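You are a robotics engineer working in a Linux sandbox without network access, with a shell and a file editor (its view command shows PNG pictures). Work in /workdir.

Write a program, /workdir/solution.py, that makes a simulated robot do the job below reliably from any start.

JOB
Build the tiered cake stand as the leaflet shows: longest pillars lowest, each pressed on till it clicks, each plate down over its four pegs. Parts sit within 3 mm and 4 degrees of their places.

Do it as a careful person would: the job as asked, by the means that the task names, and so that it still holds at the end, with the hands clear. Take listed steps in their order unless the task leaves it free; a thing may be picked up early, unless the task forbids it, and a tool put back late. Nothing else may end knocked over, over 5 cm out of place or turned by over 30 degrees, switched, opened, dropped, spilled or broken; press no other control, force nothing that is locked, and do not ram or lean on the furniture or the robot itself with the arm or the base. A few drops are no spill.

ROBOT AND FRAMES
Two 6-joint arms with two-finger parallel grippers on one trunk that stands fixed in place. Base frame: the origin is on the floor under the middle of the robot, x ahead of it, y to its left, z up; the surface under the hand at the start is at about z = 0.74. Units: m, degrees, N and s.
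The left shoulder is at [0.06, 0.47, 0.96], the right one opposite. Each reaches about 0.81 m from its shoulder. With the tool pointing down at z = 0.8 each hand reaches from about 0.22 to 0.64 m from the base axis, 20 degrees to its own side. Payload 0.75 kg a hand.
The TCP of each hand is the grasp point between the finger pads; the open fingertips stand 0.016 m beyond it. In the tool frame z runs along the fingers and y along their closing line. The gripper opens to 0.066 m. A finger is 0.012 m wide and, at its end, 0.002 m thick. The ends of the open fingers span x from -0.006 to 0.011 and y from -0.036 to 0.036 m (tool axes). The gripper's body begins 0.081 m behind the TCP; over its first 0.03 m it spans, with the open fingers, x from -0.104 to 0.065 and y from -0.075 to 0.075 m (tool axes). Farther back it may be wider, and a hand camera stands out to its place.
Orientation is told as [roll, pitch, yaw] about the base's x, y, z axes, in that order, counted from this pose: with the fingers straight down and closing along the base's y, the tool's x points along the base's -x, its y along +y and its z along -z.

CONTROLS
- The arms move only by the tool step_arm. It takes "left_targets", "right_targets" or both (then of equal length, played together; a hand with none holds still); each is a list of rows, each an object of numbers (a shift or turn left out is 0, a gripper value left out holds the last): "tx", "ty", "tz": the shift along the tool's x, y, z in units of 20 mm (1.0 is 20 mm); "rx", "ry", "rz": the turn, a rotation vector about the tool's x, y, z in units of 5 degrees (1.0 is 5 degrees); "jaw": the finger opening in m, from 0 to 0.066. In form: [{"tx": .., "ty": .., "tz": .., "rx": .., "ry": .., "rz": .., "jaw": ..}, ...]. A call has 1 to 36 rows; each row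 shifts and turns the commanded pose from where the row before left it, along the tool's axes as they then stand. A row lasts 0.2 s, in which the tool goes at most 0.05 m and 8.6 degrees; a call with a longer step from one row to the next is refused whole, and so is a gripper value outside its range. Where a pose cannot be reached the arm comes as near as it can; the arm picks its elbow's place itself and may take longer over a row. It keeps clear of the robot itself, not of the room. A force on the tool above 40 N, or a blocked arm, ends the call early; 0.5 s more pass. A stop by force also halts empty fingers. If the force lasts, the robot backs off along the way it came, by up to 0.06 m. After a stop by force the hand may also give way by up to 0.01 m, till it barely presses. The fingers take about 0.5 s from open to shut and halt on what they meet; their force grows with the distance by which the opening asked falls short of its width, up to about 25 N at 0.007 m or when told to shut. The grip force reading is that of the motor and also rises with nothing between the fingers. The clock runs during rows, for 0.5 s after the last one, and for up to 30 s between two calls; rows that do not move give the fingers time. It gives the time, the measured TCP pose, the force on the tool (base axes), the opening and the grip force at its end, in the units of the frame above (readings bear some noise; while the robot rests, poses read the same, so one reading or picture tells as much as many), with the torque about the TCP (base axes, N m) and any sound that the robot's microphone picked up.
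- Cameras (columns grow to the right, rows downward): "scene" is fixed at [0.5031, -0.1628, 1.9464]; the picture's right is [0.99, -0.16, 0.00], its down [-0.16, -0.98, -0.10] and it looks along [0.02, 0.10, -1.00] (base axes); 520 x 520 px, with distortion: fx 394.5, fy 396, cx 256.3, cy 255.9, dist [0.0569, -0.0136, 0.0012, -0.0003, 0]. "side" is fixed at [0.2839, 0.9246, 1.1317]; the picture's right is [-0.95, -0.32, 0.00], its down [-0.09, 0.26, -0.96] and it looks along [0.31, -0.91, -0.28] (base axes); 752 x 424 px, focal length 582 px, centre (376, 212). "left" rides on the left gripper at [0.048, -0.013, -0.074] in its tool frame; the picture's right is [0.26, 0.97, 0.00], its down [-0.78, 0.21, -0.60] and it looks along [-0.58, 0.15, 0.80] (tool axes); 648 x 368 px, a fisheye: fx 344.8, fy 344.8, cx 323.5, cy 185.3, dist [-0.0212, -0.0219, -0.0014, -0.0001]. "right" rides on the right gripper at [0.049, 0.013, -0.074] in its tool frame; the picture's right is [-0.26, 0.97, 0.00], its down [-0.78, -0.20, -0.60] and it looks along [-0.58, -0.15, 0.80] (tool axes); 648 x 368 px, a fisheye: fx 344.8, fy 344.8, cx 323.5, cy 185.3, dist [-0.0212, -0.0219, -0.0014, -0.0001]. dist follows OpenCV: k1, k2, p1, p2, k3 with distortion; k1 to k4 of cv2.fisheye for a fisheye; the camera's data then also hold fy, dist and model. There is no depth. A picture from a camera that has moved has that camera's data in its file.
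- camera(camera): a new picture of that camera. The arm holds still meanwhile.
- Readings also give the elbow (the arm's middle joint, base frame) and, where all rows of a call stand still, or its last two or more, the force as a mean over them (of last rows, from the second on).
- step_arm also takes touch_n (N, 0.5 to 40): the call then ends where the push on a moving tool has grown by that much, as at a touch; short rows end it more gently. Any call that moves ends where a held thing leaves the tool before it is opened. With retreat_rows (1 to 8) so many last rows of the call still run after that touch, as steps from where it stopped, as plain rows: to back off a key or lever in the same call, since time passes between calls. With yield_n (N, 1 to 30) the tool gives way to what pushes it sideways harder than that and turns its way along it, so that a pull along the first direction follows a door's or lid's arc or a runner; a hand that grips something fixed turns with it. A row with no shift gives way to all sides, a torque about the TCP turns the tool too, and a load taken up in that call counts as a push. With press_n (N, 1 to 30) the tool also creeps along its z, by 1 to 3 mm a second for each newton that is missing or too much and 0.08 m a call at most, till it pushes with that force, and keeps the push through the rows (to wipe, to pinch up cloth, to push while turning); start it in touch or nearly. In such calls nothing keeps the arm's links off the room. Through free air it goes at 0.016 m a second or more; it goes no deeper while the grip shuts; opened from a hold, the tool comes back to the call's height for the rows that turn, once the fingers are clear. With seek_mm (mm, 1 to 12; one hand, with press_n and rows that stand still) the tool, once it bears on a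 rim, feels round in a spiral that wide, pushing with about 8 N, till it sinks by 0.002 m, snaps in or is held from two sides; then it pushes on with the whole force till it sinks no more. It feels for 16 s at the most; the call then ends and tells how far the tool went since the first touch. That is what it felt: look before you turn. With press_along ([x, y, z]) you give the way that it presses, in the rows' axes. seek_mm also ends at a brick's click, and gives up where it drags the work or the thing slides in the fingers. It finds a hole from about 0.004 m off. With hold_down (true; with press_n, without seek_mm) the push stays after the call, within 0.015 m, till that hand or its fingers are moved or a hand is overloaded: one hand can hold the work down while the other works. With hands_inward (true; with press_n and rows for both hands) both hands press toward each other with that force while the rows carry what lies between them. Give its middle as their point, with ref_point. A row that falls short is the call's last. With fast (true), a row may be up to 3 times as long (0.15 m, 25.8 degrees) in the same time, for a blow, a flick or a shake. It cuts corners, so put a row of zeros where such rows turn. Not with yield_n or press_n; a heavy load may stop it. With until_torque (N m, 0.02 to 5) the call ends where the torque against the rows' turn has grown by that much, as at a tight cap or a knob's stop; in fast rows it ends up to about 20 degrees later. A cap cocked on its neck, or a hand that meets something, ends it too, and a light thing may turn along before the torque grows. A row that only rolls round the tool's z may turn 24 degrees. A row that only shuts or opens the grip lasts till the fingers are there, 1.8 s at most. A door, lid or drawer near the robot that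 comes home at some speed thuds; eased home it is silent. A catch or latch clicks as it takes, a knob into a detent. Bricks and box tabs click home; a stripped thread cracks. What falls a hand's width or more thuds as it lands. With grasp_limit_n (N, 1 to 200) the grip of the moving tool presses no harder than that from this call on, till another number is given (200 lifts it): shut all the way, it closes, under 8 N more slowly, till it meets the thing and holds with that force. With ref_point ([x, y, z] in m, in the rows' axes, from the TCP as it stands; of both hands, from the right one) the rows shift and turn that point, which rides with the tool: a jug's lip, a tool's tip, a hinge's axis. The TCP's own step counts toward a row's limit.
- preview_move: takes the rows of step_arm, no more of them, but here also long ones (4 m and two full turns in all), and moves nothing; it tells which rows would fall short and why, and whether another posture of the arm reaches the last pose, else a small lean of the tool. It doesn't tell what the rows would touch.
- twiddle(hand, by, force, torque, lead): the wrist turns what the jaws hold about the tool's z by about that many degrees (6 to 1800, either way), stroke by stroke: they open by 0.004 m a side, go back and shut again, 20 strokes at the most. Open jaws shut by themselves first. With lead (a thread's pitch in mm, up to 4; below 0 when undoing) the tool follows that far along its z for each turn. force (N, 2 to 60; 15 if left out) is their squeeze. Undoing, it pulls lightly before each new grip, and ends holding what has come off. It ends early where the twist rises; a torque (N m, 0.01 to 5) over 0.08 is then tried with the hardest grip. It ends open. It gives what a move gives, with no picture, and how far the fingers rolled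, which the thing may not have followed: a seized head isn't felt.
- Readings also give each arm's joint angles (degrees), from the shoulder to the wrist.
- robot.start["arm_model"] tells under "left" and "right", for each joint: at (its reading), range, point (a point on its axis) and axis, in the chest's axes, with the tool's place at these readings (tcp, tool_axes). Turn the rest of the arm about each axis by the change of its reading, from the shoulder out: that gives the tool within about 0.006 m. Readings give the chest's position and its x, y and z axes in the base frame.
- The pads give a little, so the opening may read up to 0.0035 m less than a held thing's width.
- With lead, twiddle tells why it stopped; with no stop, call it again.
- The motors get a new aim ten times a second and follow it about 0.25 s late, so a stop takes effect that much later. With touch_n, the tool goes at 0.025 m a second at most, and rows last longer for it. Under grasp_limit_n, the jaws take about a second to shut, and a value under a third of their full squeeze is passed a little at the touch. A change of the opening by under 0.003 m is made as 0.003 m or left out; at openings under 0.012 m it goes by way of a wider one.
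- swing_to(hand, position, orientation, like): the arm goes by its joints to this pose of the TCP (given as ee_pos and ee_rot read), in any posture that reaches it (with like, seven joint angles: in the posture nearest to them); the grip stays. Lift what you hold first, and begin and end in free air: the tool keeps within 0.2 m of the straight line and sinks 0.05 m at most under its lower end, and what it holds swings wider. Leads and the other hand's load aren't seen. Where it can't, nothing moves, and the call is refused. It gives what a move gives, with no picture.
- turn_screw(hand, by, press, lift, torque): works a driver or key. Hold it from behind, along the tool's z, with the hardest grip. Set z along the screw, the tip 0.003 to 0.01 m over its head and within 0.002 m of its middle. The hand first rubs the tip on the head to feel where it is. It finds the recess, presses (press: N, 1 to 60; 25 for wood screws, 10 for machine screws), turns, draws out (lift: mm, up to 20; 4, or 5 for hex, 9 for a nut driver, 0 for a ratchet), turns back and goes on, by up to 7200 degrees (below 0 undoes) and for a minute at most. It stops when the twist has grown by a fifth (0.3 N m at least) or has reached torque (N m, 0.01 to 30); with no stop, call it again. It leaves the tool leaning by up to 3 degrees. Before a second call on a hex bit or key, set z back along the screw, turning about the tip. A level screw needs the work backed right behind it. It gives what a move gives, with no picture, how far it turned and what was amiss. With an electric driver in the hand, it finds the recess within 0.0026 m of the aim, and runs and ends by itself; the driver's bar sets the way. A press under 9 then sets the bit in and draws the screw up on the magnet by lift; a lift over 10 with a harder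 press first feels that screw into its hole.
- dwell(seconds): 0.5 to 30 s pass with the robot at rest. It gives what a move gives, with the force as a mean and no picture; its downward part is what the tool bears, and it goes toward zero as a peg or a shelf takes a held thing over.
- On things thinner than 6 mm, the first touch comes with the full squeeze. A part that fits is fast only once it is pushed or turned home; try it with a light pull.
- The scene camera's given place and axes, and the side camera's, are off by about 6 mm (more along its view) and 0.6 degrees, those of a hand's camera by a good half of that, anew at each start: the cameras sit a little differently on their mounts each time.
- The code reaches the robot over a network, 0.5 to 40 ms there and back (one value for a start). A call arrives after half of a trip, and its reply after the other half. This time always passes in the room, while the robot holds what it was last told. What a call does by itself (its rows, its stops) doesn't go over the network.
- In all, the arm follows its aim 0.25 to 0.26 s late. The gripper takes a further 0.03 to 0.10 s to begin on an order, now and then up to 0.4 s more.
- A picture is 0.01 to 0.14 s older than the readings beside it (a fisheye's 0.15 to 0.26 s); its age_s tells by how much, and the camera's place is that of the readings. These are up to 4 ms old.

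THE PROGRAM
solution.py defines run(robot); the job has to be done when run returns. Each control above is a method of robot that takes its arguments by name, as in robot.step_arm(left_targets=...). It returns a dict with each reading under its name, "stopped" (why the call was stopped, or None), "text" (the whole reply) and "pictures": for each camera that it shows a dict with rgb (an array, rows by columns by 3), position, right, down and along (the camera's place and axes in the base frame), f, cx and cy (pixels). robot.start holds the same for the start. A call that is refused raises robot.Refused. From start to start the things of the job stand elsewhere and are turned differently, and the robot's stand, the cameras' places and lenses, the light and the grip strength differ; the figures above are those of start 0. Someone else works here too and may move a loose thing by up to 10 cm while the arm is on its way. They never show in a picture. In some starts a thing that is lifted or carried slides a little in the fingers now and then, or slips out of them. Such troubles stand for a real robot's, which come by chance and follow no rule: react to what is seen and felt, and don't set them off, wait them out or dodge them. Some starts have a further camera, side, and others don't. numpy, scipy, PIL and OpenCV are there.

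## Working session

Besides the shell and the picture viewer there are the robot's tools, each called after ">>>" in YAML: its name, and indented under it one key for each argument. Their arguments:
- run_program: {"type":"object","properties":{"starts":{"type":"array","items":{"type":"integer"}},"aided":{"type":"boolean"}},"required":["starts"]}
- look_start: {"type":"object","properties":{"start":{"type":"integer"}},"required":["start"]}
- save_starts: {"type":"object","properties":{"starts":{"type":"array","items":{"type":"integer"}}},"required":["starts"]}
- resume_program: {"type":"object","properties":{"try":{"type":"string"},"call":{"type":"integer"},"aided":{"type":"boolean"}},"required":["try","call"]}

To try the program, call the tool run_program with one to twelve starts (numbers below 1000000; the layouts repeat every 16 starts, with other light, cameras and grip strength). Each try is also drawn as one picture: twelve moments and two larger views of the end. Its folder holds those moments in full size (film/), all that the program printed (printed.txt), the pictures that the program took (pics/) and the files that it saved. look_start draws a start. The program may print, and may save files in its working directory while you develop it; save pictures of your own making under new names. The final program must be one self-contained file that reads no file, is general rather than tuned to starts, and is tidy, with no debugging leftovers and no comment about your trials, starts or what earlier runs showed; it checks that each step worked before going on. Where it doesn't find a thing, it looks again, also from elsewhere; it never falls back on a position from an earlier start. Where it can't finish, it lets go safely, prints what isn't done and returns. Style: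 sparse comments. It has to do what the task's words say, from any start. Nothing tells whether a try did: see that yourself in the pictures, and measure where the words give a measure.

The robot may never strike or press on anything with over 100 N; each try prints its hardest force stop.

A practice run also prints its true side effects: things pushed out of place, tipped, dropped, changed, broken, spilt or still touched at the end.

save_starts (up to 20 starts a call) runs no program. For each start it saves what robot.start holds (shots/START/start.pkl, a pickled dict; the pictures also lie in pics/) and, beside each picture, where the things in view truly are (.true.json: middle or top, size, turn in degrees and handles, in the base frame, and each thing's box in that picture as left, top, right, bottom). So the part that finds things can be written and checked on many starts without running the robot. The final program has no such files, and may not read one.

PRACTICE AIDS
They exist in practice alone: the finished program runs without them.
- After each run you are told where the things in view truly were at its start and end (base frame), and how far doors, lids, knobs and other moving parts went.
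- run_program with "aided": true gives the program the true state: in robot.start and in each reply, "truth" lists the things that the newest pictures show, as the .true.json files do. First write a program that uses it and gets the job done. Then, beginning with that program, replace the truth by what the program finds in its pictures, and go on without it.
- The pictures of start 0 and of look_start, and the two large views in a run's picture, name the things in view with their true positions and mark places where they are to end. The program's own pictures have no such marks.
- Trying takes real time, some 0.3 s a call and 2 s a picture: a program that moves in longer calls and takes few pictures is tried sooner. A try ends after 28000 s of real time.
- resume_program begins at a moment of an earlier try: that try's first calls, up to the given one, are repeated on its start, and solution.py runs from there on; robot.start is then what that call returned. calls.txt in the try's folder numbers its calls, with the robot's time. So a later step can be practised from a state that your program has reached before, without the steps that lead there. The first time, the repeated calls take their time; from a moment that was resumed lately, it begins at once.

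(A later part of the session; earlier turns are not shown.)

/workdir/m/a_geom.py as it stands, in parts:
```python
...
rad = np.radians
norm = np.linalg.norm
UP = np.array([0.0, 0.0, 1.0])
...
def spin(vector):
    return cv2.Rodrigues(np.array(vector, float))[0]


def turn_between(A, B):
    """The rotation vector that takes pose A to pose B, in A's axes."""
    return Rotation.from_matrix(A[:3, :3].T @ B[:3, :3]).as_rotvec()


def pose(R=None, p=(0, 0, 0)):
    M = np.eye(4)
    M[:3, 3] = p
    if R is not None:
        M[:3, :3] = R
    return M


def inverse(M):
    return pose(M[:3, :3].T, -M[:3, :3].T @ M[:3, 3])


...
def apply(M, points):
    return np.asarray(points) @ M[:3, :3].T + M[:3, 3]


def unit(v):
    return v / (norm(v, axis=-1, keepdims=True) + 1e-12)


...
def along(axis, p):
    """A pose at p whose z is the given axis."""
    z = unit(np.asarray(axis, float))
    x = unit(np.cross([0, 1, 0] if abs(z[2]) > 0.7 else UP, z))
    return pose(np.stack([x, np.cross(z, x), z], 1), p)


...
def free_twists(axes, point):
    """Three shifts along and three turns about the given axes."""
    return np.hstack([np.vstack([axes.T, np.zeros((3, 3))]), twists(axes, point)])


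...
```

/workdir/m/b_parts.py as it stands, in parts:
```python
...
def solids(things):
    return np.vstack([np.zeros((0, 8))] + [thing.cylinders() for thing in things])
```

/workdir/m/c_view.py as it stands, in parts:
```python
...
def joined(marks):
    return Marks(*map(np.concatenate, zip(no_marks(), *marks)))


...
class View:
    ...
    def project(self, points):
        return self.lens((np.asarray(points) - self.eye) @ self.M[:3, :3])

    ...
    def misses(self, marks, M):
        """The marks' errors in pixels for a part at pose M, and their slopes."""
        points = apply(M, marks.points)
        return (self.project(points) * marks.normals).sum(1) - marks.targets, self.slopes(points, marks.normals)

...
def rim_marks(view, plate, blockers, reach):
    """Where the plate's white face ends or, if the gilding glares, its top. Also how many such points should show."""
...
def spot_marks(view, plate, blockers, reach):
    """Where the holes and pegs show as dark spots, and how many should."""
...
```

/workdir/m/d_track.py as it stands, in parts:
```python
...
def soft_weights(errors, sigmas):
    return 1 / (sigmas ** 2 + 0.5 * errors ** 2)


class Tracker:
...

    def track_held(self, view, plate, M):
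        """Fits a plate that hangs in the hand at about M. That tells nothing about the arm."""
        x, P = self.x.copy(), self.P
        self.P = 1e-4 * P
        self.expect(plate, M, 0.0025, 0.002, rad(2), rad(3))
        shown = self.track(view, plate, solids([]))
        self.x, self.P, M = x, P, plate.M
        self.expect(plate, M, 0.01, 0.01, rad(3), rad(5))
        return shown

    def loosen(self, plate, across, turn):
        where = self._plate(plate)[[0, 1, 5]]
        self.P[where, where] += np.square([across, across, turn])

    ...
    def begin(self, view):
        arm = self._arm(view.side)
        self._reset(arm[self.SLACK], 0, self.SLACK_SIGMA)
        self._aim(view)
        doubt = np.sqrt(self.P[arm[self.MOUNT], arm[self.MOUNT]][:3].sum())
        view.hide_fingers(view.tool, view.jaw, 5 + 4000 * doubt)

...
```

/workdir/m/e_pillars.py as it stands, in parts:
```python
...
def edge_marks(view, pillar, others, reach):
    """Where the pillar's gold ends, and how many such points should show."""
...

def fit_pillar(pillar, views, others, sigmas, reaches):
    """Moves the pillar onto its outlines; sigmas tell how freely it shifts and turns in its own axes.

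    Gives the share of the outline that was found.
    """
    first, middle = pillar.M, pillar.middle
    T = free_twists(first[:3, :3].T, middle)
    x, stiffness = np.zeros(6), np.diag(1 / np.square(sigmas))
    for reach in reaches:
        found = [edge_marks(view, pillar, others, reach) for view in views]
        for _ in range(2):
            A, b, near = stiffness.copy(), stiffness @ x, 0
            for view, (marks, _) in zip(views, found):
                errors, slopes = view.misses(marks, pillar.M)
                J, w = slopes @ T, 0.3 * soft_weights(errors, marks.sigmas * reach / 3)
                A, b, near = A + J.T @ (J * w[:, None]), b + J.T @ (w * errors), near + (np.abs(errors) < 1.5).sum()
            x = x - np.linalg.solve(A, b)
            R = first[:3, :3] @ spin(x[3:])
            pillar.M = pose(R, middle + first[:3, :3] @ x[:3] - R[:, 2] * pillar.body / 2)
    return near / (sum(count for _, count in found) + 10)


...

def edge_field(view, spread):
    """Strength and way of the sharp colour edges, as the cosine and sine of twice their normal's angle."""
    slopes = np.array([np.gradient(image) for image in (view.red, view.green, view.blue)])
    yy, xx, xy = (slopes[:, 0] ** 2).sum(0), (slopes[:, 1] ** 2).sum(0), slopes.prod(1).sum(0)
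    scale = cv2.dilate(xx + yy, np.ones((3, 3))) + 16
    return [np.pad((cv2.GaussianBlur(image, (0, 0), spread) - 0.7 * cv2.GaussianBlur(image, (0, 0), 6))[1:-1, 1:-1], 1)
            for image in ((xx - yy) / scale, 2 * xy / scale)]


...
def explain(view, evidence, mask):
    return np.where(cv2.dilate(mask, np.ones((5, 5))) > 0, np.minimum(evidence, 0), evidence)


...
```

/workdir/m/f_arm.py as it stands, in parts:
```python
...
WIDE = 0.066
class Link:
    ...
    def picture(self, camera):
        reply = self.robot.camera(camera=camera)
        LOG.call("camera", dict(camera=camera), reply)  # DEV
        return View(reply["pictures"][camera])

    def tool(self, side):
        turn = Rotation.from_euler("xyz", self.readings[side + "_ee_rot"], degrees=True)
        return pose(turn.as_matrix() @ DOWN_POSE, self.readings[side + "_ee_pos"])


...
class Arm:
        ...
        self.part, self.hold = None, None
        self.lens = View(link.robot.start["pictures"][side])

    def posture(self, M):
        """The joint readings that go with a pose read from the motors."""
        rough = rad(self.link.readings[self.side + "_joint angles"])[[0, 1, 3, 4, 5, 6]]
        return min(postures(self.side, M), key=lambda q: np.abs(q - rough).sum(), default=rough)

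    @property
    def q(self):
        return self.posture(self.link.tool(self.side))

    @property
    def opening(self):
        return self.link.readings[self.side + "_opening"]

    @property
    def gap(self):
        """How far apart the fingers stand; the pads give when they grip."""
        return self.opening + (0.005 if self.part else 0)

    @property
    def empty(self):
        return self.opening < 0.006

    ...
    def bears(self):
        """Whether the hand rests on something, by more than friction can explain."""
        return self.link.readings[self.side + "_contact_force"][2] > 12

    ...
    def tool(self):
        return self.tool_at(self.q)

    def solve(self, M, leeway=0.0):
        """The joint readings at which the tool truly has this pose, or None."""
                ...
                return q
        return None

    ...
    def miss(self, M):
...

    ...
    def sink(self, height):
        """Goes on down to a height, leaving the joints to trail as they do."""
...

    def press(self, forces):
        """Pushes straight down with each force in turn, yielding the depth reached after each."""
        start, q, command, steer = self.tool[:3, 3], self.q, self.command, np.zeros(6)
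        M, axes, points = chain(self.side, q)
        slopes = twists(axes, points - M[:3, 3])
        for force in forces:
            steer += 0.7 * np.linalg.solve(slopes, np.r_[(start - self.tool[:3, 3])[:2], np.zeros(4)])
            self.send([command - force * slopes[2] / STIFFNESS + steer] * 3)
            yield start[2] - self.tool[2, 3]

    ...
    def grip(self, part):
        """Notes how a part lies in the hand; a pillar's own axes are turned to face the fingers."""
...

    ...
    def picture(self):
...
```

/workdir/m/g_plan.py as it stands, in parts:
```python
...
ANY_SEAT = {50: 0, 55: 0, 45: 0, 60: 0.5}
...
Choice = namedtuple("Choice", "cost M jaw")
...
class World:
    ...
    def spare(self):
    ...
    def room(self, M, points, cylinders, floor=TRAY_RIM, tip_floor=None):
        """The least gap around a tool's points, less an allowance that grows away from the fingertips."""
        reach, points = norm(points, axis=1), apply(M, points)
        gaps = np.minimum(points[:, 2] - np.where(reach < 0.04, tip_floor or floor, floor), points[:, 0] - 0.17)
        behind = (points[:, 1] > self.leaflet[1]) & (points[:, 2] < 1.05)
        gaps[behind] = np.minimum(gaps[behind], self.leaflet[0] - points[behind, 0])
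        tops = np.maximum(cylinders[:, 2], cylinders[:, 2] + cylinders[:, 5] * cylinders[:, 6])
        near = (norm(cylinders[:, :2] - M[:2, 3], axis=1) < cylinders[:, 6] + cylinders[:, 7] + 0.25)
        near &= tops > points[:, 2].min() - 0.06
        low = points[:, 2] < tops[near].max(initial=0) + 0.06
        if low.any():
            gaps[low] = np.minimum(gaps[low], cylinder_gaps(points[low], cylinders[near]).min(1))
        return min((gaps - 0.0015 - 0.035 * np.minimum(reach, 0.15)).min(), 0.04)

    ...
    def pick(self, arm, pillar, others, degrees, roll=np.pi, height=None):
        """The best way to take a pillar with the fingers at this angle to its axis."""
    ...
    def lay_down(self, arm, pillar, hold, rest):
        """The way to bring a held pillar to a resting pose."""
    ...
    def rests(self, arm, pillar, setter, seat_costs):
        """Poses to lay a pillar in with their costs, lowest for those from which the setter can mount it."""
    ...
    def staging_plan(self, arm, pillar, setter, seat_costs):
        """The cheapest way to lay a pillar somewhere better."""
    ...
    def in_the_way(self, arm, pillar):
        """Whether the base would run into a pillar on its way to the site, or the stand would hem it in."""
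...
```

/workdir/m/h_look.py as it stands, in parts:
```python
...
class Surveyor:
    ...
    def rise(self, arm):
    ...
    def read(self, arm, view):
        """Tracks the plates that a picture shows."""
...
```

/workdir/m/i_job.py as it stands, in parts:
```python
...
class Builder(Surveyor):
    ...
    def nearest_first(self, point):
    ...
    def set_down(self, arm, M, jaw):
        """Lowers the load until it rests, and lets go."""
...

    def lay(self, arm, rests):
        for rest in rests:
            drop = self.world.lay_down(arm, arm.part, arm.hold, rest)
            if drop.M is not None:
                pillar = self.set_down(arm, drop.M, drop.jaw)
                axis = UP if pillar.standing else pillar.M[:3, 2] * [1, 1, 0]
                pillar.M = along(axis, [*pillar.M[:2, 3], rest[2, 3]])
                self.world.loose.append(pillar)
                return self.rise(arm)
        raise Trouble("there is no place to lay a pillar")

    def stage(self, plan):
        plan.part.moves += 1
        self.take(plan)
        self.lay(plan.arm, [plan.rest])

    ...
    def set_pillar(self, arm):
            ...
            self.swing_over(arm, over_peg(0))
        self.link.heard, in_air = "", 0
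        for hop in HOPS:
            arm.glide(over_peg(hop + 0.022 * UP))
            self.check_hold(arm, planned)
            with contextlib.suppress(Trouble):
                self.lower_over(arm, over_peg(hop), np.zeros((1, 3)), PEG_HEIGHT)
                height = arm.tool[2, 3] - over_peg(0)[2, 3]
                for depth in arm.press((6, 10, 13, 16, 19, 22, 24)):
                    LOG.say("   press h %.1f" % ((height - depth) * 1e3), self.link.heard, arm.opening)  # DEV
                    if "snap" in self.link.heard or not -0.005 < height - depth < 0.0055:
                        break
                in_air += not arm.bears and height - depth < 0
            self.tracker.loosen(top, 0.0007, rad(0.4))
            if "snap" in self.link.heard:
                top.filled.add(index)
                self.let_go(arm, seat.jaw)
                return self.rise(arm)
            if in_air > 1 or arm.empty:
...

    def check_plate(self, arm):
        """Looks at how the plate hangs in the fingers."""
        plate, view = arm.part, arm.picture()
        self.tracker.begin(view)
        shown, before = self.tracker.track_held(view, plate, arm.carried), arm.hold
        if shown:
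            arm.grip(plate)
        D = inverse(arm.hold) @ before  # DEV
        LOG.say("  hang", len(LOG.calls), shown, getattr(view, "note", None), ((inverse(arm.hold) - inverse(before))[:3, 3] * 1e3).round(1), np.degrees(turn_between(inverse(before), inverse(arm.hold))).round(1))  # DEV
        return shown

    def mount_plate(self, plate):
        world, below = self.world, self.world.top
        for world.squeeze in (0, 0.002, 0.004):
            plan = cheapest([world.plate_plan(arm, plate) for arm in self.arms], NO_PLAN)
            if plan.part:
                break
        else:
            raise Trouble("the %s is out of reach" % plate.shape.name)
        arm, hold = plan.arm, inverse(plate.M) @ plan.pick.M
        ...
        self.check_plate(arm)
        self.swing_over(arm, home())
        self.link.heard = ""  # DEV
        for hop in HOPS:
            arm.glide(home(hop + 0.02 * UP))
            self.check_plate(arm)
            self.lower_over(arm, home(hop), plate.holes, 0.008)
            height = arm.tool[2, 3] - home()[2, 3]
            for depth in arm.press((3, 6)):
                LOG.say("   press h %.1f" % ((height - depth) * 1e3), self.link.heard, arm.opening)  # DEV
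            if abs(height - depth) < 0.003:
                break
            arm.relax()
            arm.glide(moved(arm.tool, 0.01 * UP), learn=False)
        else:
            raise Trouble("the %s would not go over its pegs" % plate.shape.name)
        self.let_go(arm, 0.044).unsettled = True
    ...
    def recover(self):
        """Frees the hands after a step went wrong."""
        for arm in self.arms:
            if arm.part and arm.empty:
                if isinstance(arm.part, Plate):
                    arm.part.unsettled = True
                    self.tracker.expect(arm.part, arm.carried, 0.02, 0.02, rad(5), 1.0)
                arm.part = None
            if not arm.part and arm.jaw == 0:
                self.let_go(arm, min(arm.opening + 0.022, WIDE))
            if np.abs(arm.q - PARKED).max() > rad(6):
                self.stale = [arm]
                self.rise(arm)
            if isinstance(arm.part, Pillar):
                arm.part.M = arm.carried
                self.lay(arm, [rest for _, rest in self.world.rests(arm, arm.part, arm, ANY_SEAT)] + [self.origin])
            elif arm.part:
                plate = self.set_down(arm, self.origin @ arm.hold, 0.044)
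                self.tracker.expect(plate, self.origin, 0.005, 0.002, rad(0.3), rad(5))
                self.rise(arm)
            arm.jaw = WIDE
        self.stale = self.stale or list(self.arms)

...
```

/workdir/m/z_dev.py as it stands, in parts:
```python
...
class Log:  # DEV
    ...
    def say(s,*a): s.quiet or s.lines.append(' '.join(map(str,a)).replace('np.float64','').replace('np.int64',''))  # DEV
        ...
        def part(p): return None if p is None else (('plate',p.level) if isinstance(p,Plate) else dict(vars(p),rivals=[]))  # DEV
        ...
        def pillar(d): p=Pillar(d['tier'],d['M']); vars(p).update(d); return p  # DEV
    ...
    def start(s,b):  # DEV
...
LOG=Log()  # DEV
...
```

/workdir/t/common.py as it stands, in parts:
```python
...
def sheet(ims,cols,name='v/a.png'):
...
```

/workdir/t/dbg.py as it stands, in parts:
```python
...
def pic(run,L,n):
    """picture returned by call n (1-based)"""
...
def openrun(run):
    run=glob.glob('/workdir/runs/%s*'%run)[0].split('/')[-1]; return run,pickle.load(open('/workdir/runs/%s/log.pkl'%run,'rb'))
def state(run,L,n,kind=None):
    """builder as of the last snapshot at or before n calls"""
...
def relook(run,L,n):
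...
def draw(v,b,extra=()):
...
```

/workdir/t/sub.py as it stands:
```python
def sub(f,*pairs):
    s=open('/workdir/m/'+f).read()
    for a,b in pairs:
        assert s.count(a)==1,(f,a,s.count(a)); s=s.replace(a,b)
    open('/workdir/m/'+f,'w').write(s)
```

```bash
cd /workdir; sed -n 122,150p m/c_view.py; cp -r m m_022; python3 - <<'E'
exec(open('/workdir/t/sub.py').read())
s=open('/workdir/m/d_track.py').read()
a=s.index('    def track_held'); b=s.index('    def loosen')
open('/workdir/m/d_track.py','w').write(s[:a]+s[b:])
s=open('/workdir/m/e_pillars.py').read()
a=s.index('def fit_pillar'); b=s.index('def edge_field')
new='''def fit_part(part, views, find, pivot, sigmas, reaches):
    """Moves a part onto the marks that find gives; sigmas tell how freely it shifts and turns in the pivot's axes.

    Gives the share of the marks that were found.
    """
    T, first = free_twists(pivot[:3, :3].T, pivot[:3, 3]), inverse(pivot) @ part.M
    x, stiffness = np.zeros(6), np.diag(1 / np.square(sigmas))
    for reach in reaches:
        found = [find(view, reach) for view in views]
        for _ in range(2):
            A, b, near = stiffness.copy(), stiffness @ x, 0
            for view, (marks, _) in zip(views, found):
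                errors, slopes = view.misses(marks, part.M)
                J, w = slopes @ T, 0.3 * soft_weights(errors, marks.sigmas * reach / 3)
                A, b = A + J.T @ (J * w[:, None]), b + J.T @ (w * errors)
                near += (np.abs(errors) < 0.8 + marks.sigmas).sum()
            x = x - np.linalg.solve(A, b)
            part.M = pivot @ pose(spin(x[3:]), x[:3]) @ first
    return near / (sum(count for _, count in found) + 10)


def fit_loose(pillar, views, others, reaches=(8, 5, 3), height=0.003):
    if pillar.standing:
        pillar.M, sigmas = pose(p=pillar.M[:3, 3]), [0.005, 0.005, height, 0.003, 0.003, 1e-4]
    else:
        pillar.M, sigmas = along(pillar.M[:3, 2], pillar.M[:3, 3]), [0.005, height, 0.007, 23 * height, 0.15, 1e-4]
    return fit_part(pillar, views, lambda view, reach: edge_marks(view, pillar, others, reach),
                    pose(pillar.M[:3, :3], pillar.middle), sigmas, reaches)


def fit_hanging(plate, view):
    """Fits a plate whose knob may have slid and turned between the pads."""
    def find(view, reach):
        (rim, count), (spots, spot_count) = (marks(view, plate, solids([]), reach) for marks in (rim_marks, spot_marks))
        return joined([rim._replace(sigmas=1.5 * rim.sigmas), spots]), count + 2 * spot_count

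    z = plate.M[:3, 2]
    x = unit(np.cross(view.tool[:3, 1], z))
    pivot = pose(np.stack([x, np.cross(z, x), z], 1), apply(plate.M, 0.01 * UP))
    return fit_part(plate, [view], find, pivot, [0.0015, 0.0005, 0.003, *rad([0.3, 1.2, 1.5])], (14, 8, 5, 4))


'''
open('/workdir/m/e_pillars.py','w').write(s[:a]+new+s[b:])
E
cat > t/hang.py <<'E'
exec(open('/workdir/t/dbg.py').read())
ims=[]
def case(run,L,n):
    side=list(L['calls'][n-1]['r']['pictures'])[0]
    m=max(i for i in range(n) if L['calls'][i]['name']=='step_arm' and side+'_targets' in L['calls'][i]['args'] and L['calls'][i]['args'][side+'_targets'][-1]['jaw']>0)+2
    k=max(t['n'] for t in L['snaps'] if t['n']<m and t['kind']=='look')+1
    b,arm,v=relook(run,L,k); plate=b.world.spare[0]
    b.link.readings=L['calls'][m-1]['r']; arm.grip(plate); arm.jaw=0
    b.link.readings=[c['r'] for c in L['calls'][:n] if c['name']!='camera'][-1]
    p=pic(run,L,n); b.link.robot.camera=lambda camera:dict(pictures={camera:p})
    v=arm.picture(); b.tracker.begin(v); plate.M=arm.carried
    return b,arm,plate,v
show=[a for a in sys.argv[1:] if ':' in a]
for d in sorted(glob.glob('/workdir/runs/02[0-9]_*')+glob.glob('/workdir/runs/019_*')):
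    for l in open(d+'/log.txt'):
        w=l.split()
        if w[:1]!=['hang']: continue
        run,L=openrun(d.split('/')[-1]); n=int(w[1]); tag='%s:%d'%(run,n)
        if show and tag not in show: continue
        b,arm,plate,v=case(run,L,n); M0=plate.M; s=fit_hanging(plate,v); D=inverse(M0)@plate.M
        t=[t for t in L['calls'][n-1]['r'].get('truth',[]) if ('','large','medium cake','small')[plate.level] in t['name']][0]
        rim,c=rim_marks(v,plate,solids([]),4); sp,sc=spot_marks(v,plate,solids([]),4)
        print(tag,plate.level,'%.2f'%s,len(rim.targets),c,len(sp.targets)//2,sc,((plate.M-M0)[:3,3]*1e3).round(1),np.degrees(turn_between(M0,plate.M)).round(1),'tilt %.1f'%np.degrees(np.arccos(plate.M[2,2])),t['tilt'],'err',((plate.M[:3,3]-[*t['centre'][:2],t['foot_top_z'][0]+0.005])*1e3).round(1))
        if show:
            im=draw(v,b)
            for mk,col in ((rim,(0,0,255)),(sp,(255,0,255))):
                P=v.project(apply(plate.M,mk.points)); Q=P+mk.normals*(mk.targets-(P*mk.normals).sum(1))[:,None]
                for a in Q: cv2.circle(im,tuple(a.round().astype(int).tolist()),1,col,-1)
            ims.append(im)
if ims: sheet(ims,2)
E
python3 t/hang.py
```

```text
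        self.free[cv2.distanceTransform(1 - hidden, cv2.DIST_L2, 3) <= margin] = 0
        self.free[np.hypot(x - self.centre[0], y - self.centre[1]) > 0.96 * self.focal[0]] = 0

    def slopes(self, points, normals):
        """How each point's pixel moves along its normal under a twist of the world."""
        steps = self.project(points[:, None] + 1e-5 * np.eye(3)) - self.project(points)[:, None]
        g = np.einsum("nij,nj->ni", steps, normals) / 1e-5
        return np.hstack([g, np.cross(points, g)])

    def misses(self, marks, M):
        """The marks' errors in pixels for a part at pose M, and their slopes."""
        points = apply(M, marks.points)
        return (self.project(points) * marks.normals).sum(1) - marks.targets, self.slopes(points, marks.normals)

    def profiles(self, image, pixels, normals, reach):
        return sample(image, pixels[:, None] + np.arange(-reach, reach + 1)[:, None] * normals[:, None])

    def white_of(self, plate):
        r = plate.shape.white
        pixels = self.project(apply(plate.M, np.vstack([ring(0.88 * r, 40), ring(0.4 * r, 20)])))
        pixels = pixels[self.shows(pixels)].astype(int)
        if len(pixels) < 5:
            return np.full(3, 255.0)
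        colours = self.rgb[pixels[:, 1], pixels[:, 0]].astype(float)
        return np.median(colours[colours[:, 2] >= np.median(colours[:, 2])], 0) + 1


def find_discs(view, shape, height, around, span, count=3):
    """Likely middles of a white disc of this shape within span of a point."""
019_start19:152 1 0.74 25 25 2 2 [ 0.1 -0.2 -0.3] [ 0.  -0.2 -0.2] tilt 0.5 0 err [10.2  2.7  0.9]
019_start19:155 1 0.68 24 25 2 2 [-0.1 -0.3 -0.4] [ 0.1 -0.2 -0.4] tilt 0.2 0 err [7.8 1.9 0.7]
019_start19:397 2 0.51 31 41 4 5 [-0.7 -0.3  1.3] [0.4 0.2 0.3] tilt 0.3 0 err [8.8 1.4 1.5]
019_start19:400 2 0.74 34 41 5 5 [ 0.2 -0.4  0.2] [ 1.  -0.1  0.3] tilt 1.0 0 err [ 8.9  1.9 -0.8]
019_start19:578 3 0.82 43 43 2 2 [-0.9 -0.5 -0.5] [-0.3  0.   0.2] tilt 0.6 1 err [ 8.  3. -1.]
019_start19:581 3 0.81 44 44 2 2 [-1.1  0.6 -0.3] [-0.4 -0.4  0.7] tilt 0.7 0 err [ 8.   2.3 -0.2]
020_start32:277 1 0.57 30 30 2 2 [0.3 0.7 0.1] [ 0.1 -0.1 -0.2] tilt 0.2 0 err [-0.3  3.   2.9]
020_start32:280 1 0.76 31 31 2 2 [ 1.3  0.1 -0.8] [-0.  -0.3 -0.1] tilt 1.4 1 err [-0.4  4.   2.3]
020_start32:477 2 0.76 45 46 3 5 [ 0.   1.2 -0.2] [ 0.1 -0.2  0.1] tilt 0.3 0 err [ 0.8 -0.7  0.9]
020_start32:480 2 0.64 39 46 3 5 [-0.1  1.4 -0.1] [ 0.2 -0.1  0. ] tilt 0.3 0 err [-0.4 -0.9  0.2]
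020_start32:682 3 0.71 53 58 3 4 [ 0.2 -1.1 -1.4] [ 0.1  0.1 -0.2] tilt 0.2 0 err [ 1.3  0.3 -0.3]
020_start32:685 3 0.51 37 58 2 3 [ 1.2 -0.4 -1.2] [ 0.1 -0.   0.3] tilt 0.7 0 err [-1.  -1.   0.7]
021_start42:279 1 0.70 23 23 2 2 [1.2 0.1 1.3] [ 0.  -0.5 -0.1] tilt 0.4 0 err [-2.9 -1.3  0.3]
021_start42:282 1 0.68 23 23 2 2 [0.7 0.6 1.2] [ 0.  -0.4  0.2] tilt 0.3 0 err [-2.7 -1.6  0.2]
021_start42:474 2 0.57 34 52 4 4 [0.8 0.2 1.6] [ 0.5  0.2 -0.5] tilt 0.6 0 err [-2.9 -2.6  0.7]
021_start42:477 2 0.63 46 52 4 4 [1.3 0.3 1.7] [ 0.3 -0.2 -0.5] tilt 0.4 0 err [-3.3 -2.  -1.1]
021_start42:725 3 0.74 63 72 3 4 [ 1.3 -0.2 -0. ] [ 0.1 -0.3 -0.1] tilt 0.9 1 err [-1.8 -1.8  1.5]
021_start42:728 3 0.56 48 73 3 4 [ 1.2  0.1 -0.4] [ 0.3 -0.  -0.4] tilt 0.9 1 err [-1.3 -1.4  0. ]
021_start49:218 1 0.78 32 32 2 2 [-0.   0.1 -1. ] [-0.   0.  -0.5] tilt 0.4 0 err [ 0.  -5.6 -2.7]
021_start49:221 1 0.76 30 31 2 2 [ 0.3  0.2 -0.7] [-0.1 -0.2 -0.1] tilt 0.4 0 err [ 0.9 -4.  -0.5]
021_start49:592 2 0.54 30 38 3 3 [0.1 1.5 0.1] [-0.3 -0.1  0.3] tilt 0.7 0 err [ 5.  -1.7  1.2]
021_start49:595 2 0.72 32 37 3 3 [-0.1  1.6 -1.2] [-0.1 -0.1  0.4] tilt 1.7 2 err [ 0.7 -2.5  3.1]
021_start49:739 3 0.52 48 51 1 1 [1.2 1.4 0.9] [ 1.1 -0.1 -0.1] tilt 1.2 1 err [ 4.8 -1.6  0.7]
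021_start49:768 3 0.45 28 52 2 2 [0.5 2.2 1.4] [ 0.9 -0.  -0.6] tilt 1.7 1 err [ 4.1 -0.9  2. ]
021_start49:771 3 0.82 55 60 1 1 [ 1.2 -0.9 -1.8] [ 0.8  0.2 -0.5] tilt 0.4 1 err [-0.  -2.7 -1. ]
022_start36:162 1 0.72 22 22 2 2 [-0.1 -0.5 -0.4] [-0.1  0.1 -0.4] tilt 0.6 0 err [-0.8  0.2 -0.2]
022_start36:165 1 0.69 22 22 3 3 [-0.5 -0.4 -0.2] [-0.1  0.1 -0.2] tilt 0.7 1 err [-3.   0.7  0.1]
022_start36:327 2 0.80 34 34 3 3 [-0.6  0.  -0.5] [ 0.   0.2 -0.2] tilt 0.5 0 err [-5.5  2.5 -1.5]
022_start36:330 2 0.74 31 34 3 3 [-0.4 -0.2 -0.7] [ 0.   0.1 -0.2] tilt 0.4 0 err [-4.9  2.4 -0.4]
022_start36:487 3 0.81 41 42 1 1 [-0.8  0.6 -0.7] [-0.2  0.3 -0.5] tilt 0.3 0 err [-4.9  3.  -2.1]
022_start36:490 3 0.54 36 40 1 1 [-0.  -0.7 -2. ] [-0.9  0.4 -0.6] tilt 1.3 2 err [-4.4  2.  -0.4]
022_start36:523 3 0.81 41 41 1 1 [ 0.5 -0.1  0.8] [-0.  -0.1 -0.1] tilt 0.1 0 err [-4.8  3.5 -1.7]
022_start36:526 3 0.74 36 41 1 1 [0.7 0.8 1. ] [ 0.2 -0.3 -0.1] tilt 1.2 1 err [-5.5  2.4  0.3]
022_start50:210 1 0.69 22 23 2 2 [ 0.1  0.1 -0.3] [ 0.1 -0.1 -0.3] tilt 0.1 0 err [-2.  -4.3 -1.9]
022_start50:213 1 0.59 18 20 2 2 [-0.2  0.   0.5] [0.1 0.  0.2] tilt 0.5 0 err [-1.2 -3.1 -0.1]
022_start50:349 2 0.58 43 46 2 4 [1.  0.6 0.3] [ 0.9  0.1 -0.4] tilt 0.5 0 err [-0.3 -4.2 -0.6]
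022_start50:352 2 0.59 44 46 1 4 [1.1 0.5 0.5] [ 0.8 -0.1 -0.7] tilt 1.1 1 err [-1.8 -3.2 -1.5]
022_start50:490 3 0.63 45 52 2 3 [ 1.7 -0.1 -0.5] [ 0.2 -0.4  0.3] tilt 0.3 0 err [ 0.7 -2.9  0.3]
022_start50:493 3 0.59 44 52 2 3 [ 1.3  0.9 -0.3] [ 0.4 -0.4  0.3] tilt 0.8 1 err [-1.2 -2.5 -1.6]
```

```bash
cd /workdir; sed -e 's/M0=plate.M; s=fit_hanging/M0=plate.M; plate.M=moved(M0,UP*0.005); s=fit_hanging/' t/hang.py > /tmp/h2.py; python3 /tmp/h2.py | awk '{print $1,$2,$3,$8,$9,$10,$11}' | tr -d '[]' | cut -c7-50 | paste - - -
python3 - <<'E'
exec(open('/workdir/t/sub.py').read())
s=open('/workdir/m/i_job.py').read()
a=s.index('    def check_plate'); b=s.index('    def mount_plate')
new='''    def check_plate(self, arm):
        """Looks at how the plate hangs in the fingers."""
        plate, view = arm.part, arm.picture()
        self.tracker.begin(view)
        plate.M = arm.carried
        before = plate.M  # DEV
        share = fit_hanging(plate, view)
        if share > 0.35:
            arm.grip(plate)
        LOG.say("  hang", len(LOG.calls), share > 0.35, "%.2f" % share, ((plate.M - before)[:3, 3] * 1e3).round(1), np.degrees(turn_between(before, plate.M)).round(1))  # DEV

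'''
open('/workdir/m/i_job.py','w').write(s[:a]+new+s[b:])
sub('g_plan.py',("""        reach, points = norm(points, axis=1), apply(M, points)
        gaps = np.minimum(points[:, 2] - np.where(reach < 0.04, tip_floor or floor, floor), points[:, 0] - 0.17)
""","""        reach, tips, points = norm(points, axis=1), points[:, 2] > -0.03, apply(M, points)
        gaps = np.minimum(points[:, 2] - np.where(tips, tip_floor or floor, floor), points[:, 0] - 0.17)
"""))
sub('i_job.py',("""        for rest in rests:
            drop = self.world.lay_down(arm, arm.part, arm.hold, rest)
""","""        for self.world.squeeze, rest in itertools.product((0, 0.003, 0.008), rests):
            drop = self.world.lay_down(arm, arm.part, arm.hold, rest)
"""))
E
cat > /tmp/d.py <<'E'
exec(open('/workdir/t/dbg.py').read())
run,L=openrun('022_start45'); b=state(run,L,34); w=b.world; arm=b.arms[1]
for p in w.loose:
    for rank,a in enumerate(b.nearest_first(p.middle)[:1]):
        if w.in_the_way(a,p):
            pl=w.staging_plan(a,p,a,ANY_SEAT); print(p.tier,p.middle,pl.cost,pl.pick and (pl.pick.cost,pl.pick.jaw),pl.rest is not None and (pl.rest[:3,3],pl.rest[:3,2]))
b=state(run,L,45); w=b.world; arm=b.arms[1]; arm.part.M=arm.carried
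print(arm.hold)
R=w.rests(arm,arm.part,arm,ANY_SEAT)
for w.squeeze in (0,0.003,0.008): print([ (round(c,1),round(w.lay_down(arm,arm.part,arm.hold,r).cost,1)) for c,r in R if w.lay_down(arm,arm.part,arm.hold,r).M is not None][:8],len(R),w.lay_down(arm,arm.part,arm.hold,b.origin).cost)
E
python3 /tmp/d.py
```

```text
art19:152 1 0.74  0. -0.2 -0.2	art19:155 1 0.68 -0.1 -0.3 -0.3 	art19:397 2 0.54 -0.7 -0.4 1.3 0.4
art19:400 2 0.69  0.2 -0.4 0.3	art19:578 3 0.82 -0.8 -0.5 -0.5 -0.3	art19:581 3 0.81 -1.1 0.6 -0.2 -0.4
art32:277 1 0.64 0.2 0.6 0.3 	art32:280 1 0.76  1.3 0.1 -0.7	art32:477 2 0.76  0. 1.2 -0.1
art32:480 2 0.64 -0.1 1.4 -0.1 	art32:682 3 0.71  0.2 -1.1 -1.3	art32:685 3 0.51  1.2 -0.3 -1.1
art42:279 1 0.70 1.1 0.1 1.4 	art42:282 1 0.65 0.6 0.6 1.6 	art42:474 2 0.51 0.7 0.2 1.8 
art42:477 2 0.60 1.2 0.2 1.8 	art42:725 3 0.72  1.3 -0.1 -0.	art42:728 3 0.56  1.2 0.1 -0.4
art49:218 1 0.78 -0. 0.1 -0.9 	art49:221 1 0.76  0.3 0.1 -0.6	art49:592 2 0.58 0.1 1.6 0.4 -0.2
art49:595 2 0.74 -0.1 1.7 -1. 	art49:739 3 0.52 1. 1.5 1.2 	art49:768 3 0.50 -0.1 2.1 2.2 
art49:771 3 0.83  1.1 -0.9 -1.7	art36:162 1 0.72 -0.1 -0.6 -0.2 -0.2	art36:165 1 0.71 -0.6 -0.4 0. 
art36:327 2 0.80 -0.6 0. -0.4 	art36:330 2 0.72 -0.4 -0.2 -0.6 -0.	art36:487 3 0.81 -0.8 0.6 -0.7 -0.2
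art36:490 3 0.67 -0.7 0.5 -0.2 	art36:523 3 0.81  0.5 -0.1 0.8	art36:526 3 0.74 0.6 0.8 1.1 
art50:210 1 0.69  0.1 0.1 -0.1	art50:213 1 0.62 -0.2 0. 0.7 0.1	art50:349 2 0.45 0.1 0.3 1.2 
art50:352 2 0.45 0.1 0.2 1.8 	art50:490 3 0.43 0.7 1.1 0.4 	art50:493 3 0.63  1.1 0.9 -0.2
2 [0.618 0.115 0.761] 5.218489721656823 (np.float64(3.1470186069046666), 0.066) (array([0.57 , 0.432, 0.752]), array([-0.866, -0.5  , -0.   ]))
[[ 0.    -0.002  1.    -0.007]
 [-1.    -0.001 -0.     0.004]
 [ 0.001 -1.    -0.002  0.026]
 [ 0.     0.     0.     1.   ]]
[(np.float64(2.0), np.float64(0.1)), (np.float64(2.1), np.float64(0.1)), (np.float64(2.2), np.float64(0.1)), (np.float64(2.2), np.float64(0.1)), (np.float64(2.3), np.float64(0.1)), (np.float64(2.4), np.float64(0.1)), (np.float64(2.4), np.float64(0.1)), (np.float64(2.5), np.float64(0.1))] 100 inf
[(np.float64(2.0), np.float64(0.0)), (np.float64(2.1), np.float64(0.0)), (np.float64(2.2), np.float64(0.1)), (np.float64(2.2), np.float64(0.0)), (np.float64(2.3), np.float64(0.0)), (np.float64(2.4), np.float64(0.1)), (np.float64(2.4), np.float64(0.1)), (np.float64(2.5), np.float64(0.0))] 100 inf
[(np.float64(2.0), np.float64(0.0)), (np.float64(2.1), np.float64(0.0)), (np.float64(2.2), np.float64(0.0)), (np.float64(2.2), np.float64(0.0)), (np.float64(2.3), np.float64(0.0)), (np.float64(2.4), np.float64(0.0)), (np.float64(2.4), np.float64(0.0)), (np.float64(2.5), np.float64(0.0))] 100 inf
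```

```bash
cd /workdir; python3 - <<'E'
exec(open('/workdir/t/sub.py').read())
s=open('/workdir/m/i_job.py').read()
a=s.index('    def lay(self'); b=s.index('    def stage')
new='''    def lay(self, arm, rests):
        """Lays the held pillar in the first of these poses that has room, or else back where it came from."""
        for self.world.squeeze, rest in itertools.product((0, 0.003), rests):
            drop = self.world.lay_down(arm, arm.part, arm.hold, rest)
            if drop.M is not None:
                break
        else:
            rest, drop = self.origin, Choice(0, self.origin @ arm.hold, min(arm.opening + 0.018, WIDE))
        pillar = self.set_down(arm, drop.M, drop.jaw)
        axis = UP if pillar.standing else pillar.M[:3, 2] * [1, 1, 0]
        pillar.M = along(axis, [*pillar.M[:2, 3], rest[2, 3]])
        self.world.loose.append(pillar)
        self.rise(arm)

'''
open('/workdir/m/i_job.py','w').write(s[:a]+new+s[b:])
sub('i_job.py',("self.world.rests(arm, arm.part, arm, ANY_SEAT)] + [self.origin])","self.world.rests(arm, arm.part, arm, ANY_SEAT)])"))
E
cat > t/sink.py <<'E'
exec(open('/workdir/t/dbg.py').read())
import re
for pat in sys.argv[1:]:
  for d in sorted(glob.glob('/workdir/runs/%s*'%pat)):
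    run,L=openrun(d.split('/')[-1]); print('==',run)
    out=None; k=0
    for l in open(d+'/log.txt'):
        w=l.replace('[',' ').replace(']',' ').split()
        if w[:1]==['take']: side=w[1]; what=w[2]
        if w[:1] in(['held'],['STEP'],['TROUBLE']):
            if out and 'P' in out and (cnt>3 or '!' not in out or ALL): print(out)
            out=None
        ALL=False
        if w[:1]==['held']: out='%s %s%s a%s:'%(w[1],side[0],what,w[5]); cnt=0
        if out and w[:1]==['miss']:
            n=int(w[1]); k=0; cnt+=1; out+=' (%s,%s)%s/%.0f'%(w[2],w[3],w[4],L['calls'][n-1]['r'][side+'_contact_force'][2])
        if out and w[:1]==['press']:
            out+=' P%s%s/%.0f'%(w[2],'!' if 'snap' in l else '',L['calls'][n+k]['r'][side+'_contact_force'][2]); k+=1
E
python3 t/sink.py 019 020_start32 021 022
```

```text
== 019_start16
== 019_start17
200 r0 a60.7: (-0.5,0.3)14.2/1 (-2.2,-0.2)0.1/3 P-6.8/9
212 r0 a59.7: (-0.7,-0.1)14./1 (-1.9,-0.3)0.1/2 P-8.4/6
225 r0 a60.6: (-0.5,0.2)14.9/2 (-1.,-1.)0.4/2 P-10.6/2
235 r0 a60.0: (0.3,-0.)15.2/2 (-0.5,-0.)-1.2/2 P-9.9/3
246 r0 a61.3: (0.1,0.2)15.1/2 (-1.9,-0.)-1.4/3 P-12.3/3
253 r0 a60.3: (0.,-0.2)13.3/3 (-1.2,0.)-1.7/3 P-11.4/2
265 r0 a60.6: (0.1,-0.7)10.6/-1 (-1.,-1.2)2.4/2 P-6.4/2
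278 r0 a60.6: (0.1,0.1)15.4/3 (-1.7,0.4)-1.2/2 P-11.7/2
286 r0 a61.6: (0.2,-0.3)14.3/2 (-1.2,-0.5)0./3 P-8.8/1
295 r0 a61.7: (0.1,-0.2)12.5/2 (-1.1,-0.1)1./2 P-10.2/3
307 r0 a61.5: (0.1,0.1)12.7/1 (-2.1,-0.1)-0.1/3 P-8.3/2
319 r0 a61.5: (0.5,-0.1)13.6/2 (-0.7,-1.5)-0.8/1 P-10.7/0
327 r0 a60.3: (0.3,0.2)12.6/2 (0.5,0.6)-0.1/3 P-11.5/2
336 r0 a60.1: (-0.5,-0.3)13.5/3 (-1.2,-0.2)-0.1/2 P-8.4/2
348 r0 a60.8: (0.5,-0.3)13.2/1 (-0.5,0.1)0.1/2 P-9.9/2
361 r0 a60.5: (0.5,0.)13.1/1 (-0.5,0.3)0.6/2 P-9.2/2
== 019_start18
== 019_start19
214 r1 a59.4: (-0.4,-0.5)11.9/0 (0.3,0.1)8./8 P8.0/15
222 r1 a61.9: (0.1,-0.1)17.7/3 (1.1,2.2)8.4/8 P8.6/12
235 r1 a67.5: (0.3,-0.3)11.2/1 (1.9,0.9)9.5/8 P9.7/14
245 r1 a67.7: (0.5,-0.1)16.8/1 (2.5,1.9)10./9 P10.1/13
258 r1 a68.1: (0.6,-0.1)13.2/2 (3.5,1.4)9.8/8 P10.1/14
268 r1 a69.0: (0.2,-0.2)10.3/1 (0.6,-0.7)6.8/8 P6.8/14
490 l2 a50.4: (-0.2,-0.1)10.5/0 (1.4,-0.6)9.4/7 P8.9/17
== 020_start32
125 r0 a49.9: (-0.5,0.2)9./2 (0.1,0.7)8.9/3 (-1.4,2.4)4.8/3 (-1.5,2.3)0.4/6 P0.2/10 P-0.8!/12
311 r1 a49.6: (0.4,-0.)12.8/3 (1.5,0.9)7.9/6 (2.1,1.5)7.8/6 (3.9,3.)7.3/11 P7.2/17
324 r1 a51.6: (0.2,-0.6)11.8/3 (1.2,-0.4)9.1/6 (1.8,0.6)8.6/8 (2.5,3.)7.7/12 P1.9/14 P1.9/18 P0.2/22 P-8.2!/24
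349 r1 a49.3: (0.5,-0.6)16.2/1 (0.6,0.4)7.4/4 (0.3,0.9)2.2/2 (0.6,1.2)1.2/3 P0.4/11 P-0.4!/14
380 r1 a52.3: (-0.1,-0.2)11.4/2 (0.3,0.)7.2/2 (0.,-0.1)3.6/2 (0.2,-0.1)-0.3/2 P-1.6/13 P-2.1/17 P-6.8/22
428 r1 a50.3: (0.3,0.1)10.3/2 (1.5,0.9)8.2/5 (1.8,1.)7.8/8 (2.6,1.3)7.2/15 P-1.9!/16
451 r1 a51.0: (0.2,-0.2)12.6/3 (0.8,0.1)7.4/3 (0.4,0.7)7./6 (0.1,1.8)0.1/6 P-0.2/13 P-0.6!/19
510 l2 a49.5: (0.3,0.3)11.8/-1 (0.1,0.2)7.9/0 (0.7,0.1)7.2/1 (0.1,-0.)6./1 P-0.5/3 P0.8/4 P-0.3/10 P-0.5/13 P-1.3!/15
537 l2 a50.4: (-0.1,-0.4)15.4/-1 (-0.3,0.1)9.8/0 (0.1,-0.4)9.5/2 (0.1,-0.4)9.5/2 P2.3/3 P2.0/5 P2.3/10 P1.4/14 P1.2/18 P0.7/24 P0.2/24
552 l2 a42.1: (-0.1,0.1)7.4/1 (0.3,-0.2)7.4/2 (1.,-0.9)7.3/6 (1.1,-1.3)1.1/7 P1.0/9 P0.9/13 P0.1!/17
605 l2 a67.5: (-0.1,-0.4)14./0 (0.9,-0.9)9.3/2 (0.8,-1.)7.5/4 (1.4,-0.9)0.8/4 P0.0/13 P-0.7!/19
646 l2 a50.2: (0.2,0.1)14.1/-1 (0.6,0.4)11.1/-1 (0.7,0.5)9.2/2 (0.7,0.5)9.2/2 P7.0/6
== 021_start42
114 r0 a50.0: (-0.3,0.6)13.9/3 (-0.6,1.3)8.4/7 (-0.1,2.2)7.9/7 (-0.1,6.)4.4/12 P1.8/16 P1.6/22 P1.3/24 P-0.0/28
133 r0 a56.3: (-0.4,0.)13.5/2 (1.5,1.3)9.3/8 (2.7,2.1)9./9 (4.3,4.9)7.7/13 P7.2/18
190 r0 a49.6: (0.4,0.1)11.7/2 (0.1,0.1)8.9/6 (0.7,0.8)8.7/10 (0.4,1.9)1.5/12 P1.4/19 P1.3/24 P0.6/26 P-4.1!/26
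310 r1 a49.9: (-0.2,0.1)10.4/1 (0.7,1.)8.8/2 (1.4,1.7)8.2/5 (2.5,3.6)7.7/10 P0.9/12 P-2.8!/18
361 r1 a50.5: (-0.2,-0.4)17.4/3 (0.3,0.4)7.3/6 (0.9,0.8)7.1/7 (3.,1.5)6./10 P1.0/16 P0.8/20 P0.6/24 P-0.0/28 P-10.4!/28
391 r1 a50.1: (-0.1,-0.3)9.3/1 (-0.1,0.2)7.1/2 (-0.2,0.8)6.1/4 (0.3,1.1)5.7/10 P-1.4!/14
583 l2 a45.0: (0.4,0.3)8.4/3 (0.6,-1.1)7.4/7 (-0.1,0.)2.3/2 (0.4,-0.4)1.8/4 P1.5/12 P1.3/16 P0.3!/17
633 l2 a49.2: (0.1,0.1)14.9/2 (0.6,-0.5)7.2/5 (-0.3,-0.4)0.8/3 (0.1,-0.4)0.8/4 P0.3/12 P-0.5!/16
697 l2 a51.9: (-0.2,-0.3)11.9/1 (0.,-0.3)8.6/3 (0.7,-0.7)7.5/5 (1.5,-0.9)0.6/6 P0.1/14 P-0.7!/17
== 021_start49
77 r0 a49.0: (1.,-0.5)12./2 (0.1,0.5)7.6/3 (0.3,0.7)7.3/8 (-1.4,2.8)-0.9/8 P-1.4/15 P-2.5!/22
143 r0 a49.9: (-0.8,-1.1)16.9/7 (0.7,-0.3)16.3/20 (-2.3,8.8)13.1/27 (-2.3,8.8)13.1/27 P9.6/30
254 r1 a50.2: (-0.4,-0.2)11.7/3 (0.8,0.9)9.8/6 (1.7,1.8)9.4/9 (1.7,1.8)9.4/9 P9.3/18
267 r1 a52.5: (-0.,0.)13./2 (-0.3,1.3)9.9/5 (0.9,2.4)9.7/8 (0.9,2.4)9.7/8 P9.5/17
278 r1 a53.7: (0.1,-0.3)12.5/1 (0.3,-0.1)10.3/6 (0.8,0.6)10.3/10 (0.8,0.6)10.3/10 P9.4/20
287 r1 a56.2: (0.,-0.2)14.7/3 (0.9,0.6)8.6/6 (1.2,1.5)8.1/8 (1.5,4.2)7.2/13 P6.2/21
331 r1 a48.5: (-0.4,0.4)14.5/1 (-0.5,0.9)9.8/7 (0.5,2.1)9.2/9 (0.5,2.1)9.2/9 P6.5/17
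341 r1 a54.3: (-0.1,0.1)15.4/1 (1.7,1.4)9.8/6 (2.9,2.4)9.9/8 (2.9,2.4)9.9/8 P10.1/18
350 r1 a55.2: (0.2,-0.2)14.9/2 (1.,0.5)9.2/5 (1.9,0.9)9.2/9 (1.9,0.9)9.2/9 P9.0/20
358 r1 a55.2: (0.4,-0.5)12.6/1 (1.,0.1)9.5/4 (1.9,0.8)9.3/9 (1.9,0.8)9.3/9 P9.6/19
368 r1 a55.2: (0.1,-1.)11.7/0 (1.2,0.2)9.5/5 (1.8,0.8)9.5/8 (1.8,0.8)9.5/8 P9.6/17
381 r1 a55.2: (-0.,0.3)15.3/2 (0.8,1.3)9.6/6 (2.,2.5)9.4/12 (2.,2.5)9.4/12 P9.2/21
389 r1 a56.0: (-0.1,0.5)13.6/2 (0.2,0.5)8.4/6 (0.6,0.8)8.4/10 (0.9,3.)7.2/15 P2.0/21 P1.6/26 P-0.9/28 P-2.4/33 P-4.0/37
403 r1 a55.5: (0.3,-0.)11.4/2 (0.5,0.6)9.4/5 (1.4,1.6)9.3/9 (1.4,1.6)9.3/9 P9.4/19
412 r1 a55.7: (-0.1,-1.1)10.3/1 (0.5,-0.7)9.4/5 (1.2,0.4)9.4/7 (1.2,0.4)9.4/7 P9.5/18
425 r1 a54.8: (-0.2,-0.3)13.8/2 (-0.2,0.6)9.2/4 (0.7,0.9)9./7 (2.9,2.8)8.9/16 P8.5/23
437 r1 a58.7: (-0.1,0.1)15.1/1 (0.9,0.9)9.2/6 (1.7,1.4)9.3/8 (1.7,1.4)9.3/8 P9.1/19
450 r1 a59.5: (0.2,0.)15.5/2 (1.,0.9)9.4/6 (1.5,1.8)9.3/9 (1.5,1.8)9.3/9 P9.1/18
458 r1 a59.2: (0.,-0.7)12.9/2 (0.3,0.3)7.3/4 (1.3,0.1)6.5/5 (1.4,-0.3)-0./7 P-0.9!/16
483 r1 a49.4: (-0.3,0.3)8.8/1 (-0.2,0.2)8./3 (0.1,1.1)4.6/2 (0.8,1.6)1.5/5 P1.2/14 P0.2!/21
526 r1 a50.2: (0.6,0.2)10.8/1 (-0.1,0.4)7.8/2 (0.4,1.1)6.9/5 (0.5,1.2)-0.3/4 P-1.5!/15
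567 r1 a51.0: (-0.4,0.3)11.5/1 (-0.2,1.1)7.2/3 (0.2,1.2)6.7/5 (1.5,2.2)6./12 P-0.9!/14
625 l2 a49.9: (0.3,-0.1)9.6/3 (0.4,0.1)9.1/6 (0.7,-0.2)8.9/10 (1.3,-1.)8.7/12 P1.0!/13
654 l2 a44.7: (0.1,-0.2)14.4/1 (0.9,-0.6)8.9/6 (1.,-1.5)8.2/10 (1.4,-2.)8.2/15 P-0.7!/15
678 l2 a73.3: (0.,0.4)11.7/2 (0.7,-0.)7.2/4 (0.9,-0.1)7.1/5 (1.4,-0.5)7.1/10 P-0.4!/18
716 l2 a52.0: (-0.,-0.2)14./2 (0.4,-0.6)7.2/5 (0.5,-1.)6.9/7 (0.3,-1.6)6.2/11 P-0.7!/16
== 022_start36
51 r0 a49.9: (-0.3,0.1)13.5/3 (0.3,1.2)7.2/6 (0.1,1.)2.1/2 (0.4,1.3)1.8/5 P1.0/10 P0.2/13 P-0.4!/18
198 r1 a49.8: (0.1,-0.1)13.4/1 (-0.4,1.)7.6/4 (-0.9,0.6)1.5/3 (-0.4,1.)1.3/5 P0.9/10 P-0.1!/14
226 r1 a55.2: (0.1,0.1)13./1 (0.5,0.8)9.1/8 (0.3,1.)8.4/9 (1.7,3.)7.6/11 P-1.2!/16
253 r1 a50.6: (0.,0.1)8.7/1 (0.3,0.9)8.4/4 (0.4,1.3)7.9/6 (1.,2.4)7./13 P-0.6!/17
301 r1 a50.3: (0.5,0.1)11.3/1 (-0.6,0.5)7.4/2 (-0.4,0.9)7.2/7 (0.4,2.)6.7/12 P-0.5!/18
361 l2 a49.2: (0.1,-0.4)11.8/2 (1.3,-0.5)8.5/3 (1.6,-1.)8.2/7 (2.3,-2.4)7.9/12 P7.0/17
373 l2 a50.5: (0.2,0.1)9.7/0 (0.1,0.7)7.3/1 (-0.2,0.4)4.1/2 (0.1,0.5)1.1/3 P0.7!/10
398 l2 a48.6: (-0.4,0.1)13./1 (-0.2,-0.9)8.4/5 (0.5,-1.3)8./8 (0.8,-2.3)7.9/14 P-0.3!/21
424 l2 a45.0: (0.1,0.3)11.8/2 (0.8,-0.4)9.6/2 (1.2,-0.1)8.3/6 (2.1,-1.1)7.7/12 P-0.4!/17
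== 022_start45
== 022_start50
119 r0 a50.4: (0.1,-0.)12./2 (-0.2,0.2)7.8/4 (-0.4,0.)2.5/3 (-0.1,0.2)1.7/6 P1.2/13 P-0.1!/17
270 r1 a49.8: (0.2,0.3)12.6/2 (0.1,1.6)7.2/4 (0.4,2.)6.8/6 (1.1,3.5)6.2/10 P-1.1!/14
295 r1 a49.0: (-0.1,0.5)14./2 (-0.1,0.5)8.4/5 (0.1,0.4)8.2/9 (0.9,2.7)7.1/15 P-1.4!/19
381 l2 a51.8: (0.3,0.5)13.8/3 (0.4,-0.7)7.2/5 (-0.1,-0.2)1.2/3 (0.1,-0.4)1.2/4 P0.7/12 P-0.1!/15
404 l2 a50.6: (0.,0.)12.3/1 (1.6,-0.7)9.2/4 (2.2,-1.2)9.1/5 (2.2,-1.2)9.1/5 P1.1!/12
465 l2 a50.7: (-0.3,0.1)12./0 (0.2,-0.5)7.5/4 (0.7,-1.)7.4/6 (1.6,-1.3)1.1/7 P-0.1!/15
```

```bash
cd /workdir; python3 - <<'E'
exec(open('/workdir/t/sub.py').read())
sub('i_job.py',("""        for _ in range(2):
            if arm.tool[2, 3] > M[2, 3] + peg_height - 0.003:
                arm.sink(M[2, 3] + peg_height - 0.006)
                LOG.miss(arm, M)  # DEV
        if arm.tool[2, 3] < M[2, 3] + peg_height - 0.001:
            arm.sink(M[2, 3] - 0.001)
        LOG.miss(arm, M)  # DEV
""","""        tips, free = M[2, 3] + peg_height, arm.support
        for _ in range(2):
            if arm.tool[2, 3] > tips - 0.004 and arm.support < free + 2.5:
                arm.sink(tips - 0.006)
                LOG.miss(arm, M)  # DEV
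        if arm.tool[2, 3] < tips - 0.004:
            arm.sink(M[2, 3] - 0.001)
            LOG.miss(arm, M)  # DEV
"""),("""                for depth in arm.press((6, 10, 13, 16, 19, 22, 24)):
""","""                for force, depth in arm.press((6, 10, 13, 16, 19, 22, 25)):
"""),("""not -0.005 < height - depth < 0.0055:""","""not -0.005 < height - depth < (0.0055 if force > 6 else 0.009):"""),
("for depth in arm.press((3, 6)):","for _, depth in arm.press((3, 6)):"))
sub('f_arm.py',("""    @property
    def bears(self):
        \"\"\"Whether the hand rests on something, by more than friction can explain.\"\"\"
        return self.link.readings[self.side + "_contact_force"][2] > 12
""","""    @property
    def support(self):
        return self.link.readings[self.side + "_contact_force"][2]

    @property
    def bears(self):
        \"\"\"Whether the hand rests on something, by more than friction can explain.\"\"\"
        return self.support > 12
"""),("yielding the depth reached after each.","yielding it with the depth reached."),("yield start[2] - self.tool[2, 3]","yield force, start[2] - self.tool[2, 3]"))
E
python3 t/build.py "troubles=7"; python3 -c "import solution"
```

```text
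2199 lines
```

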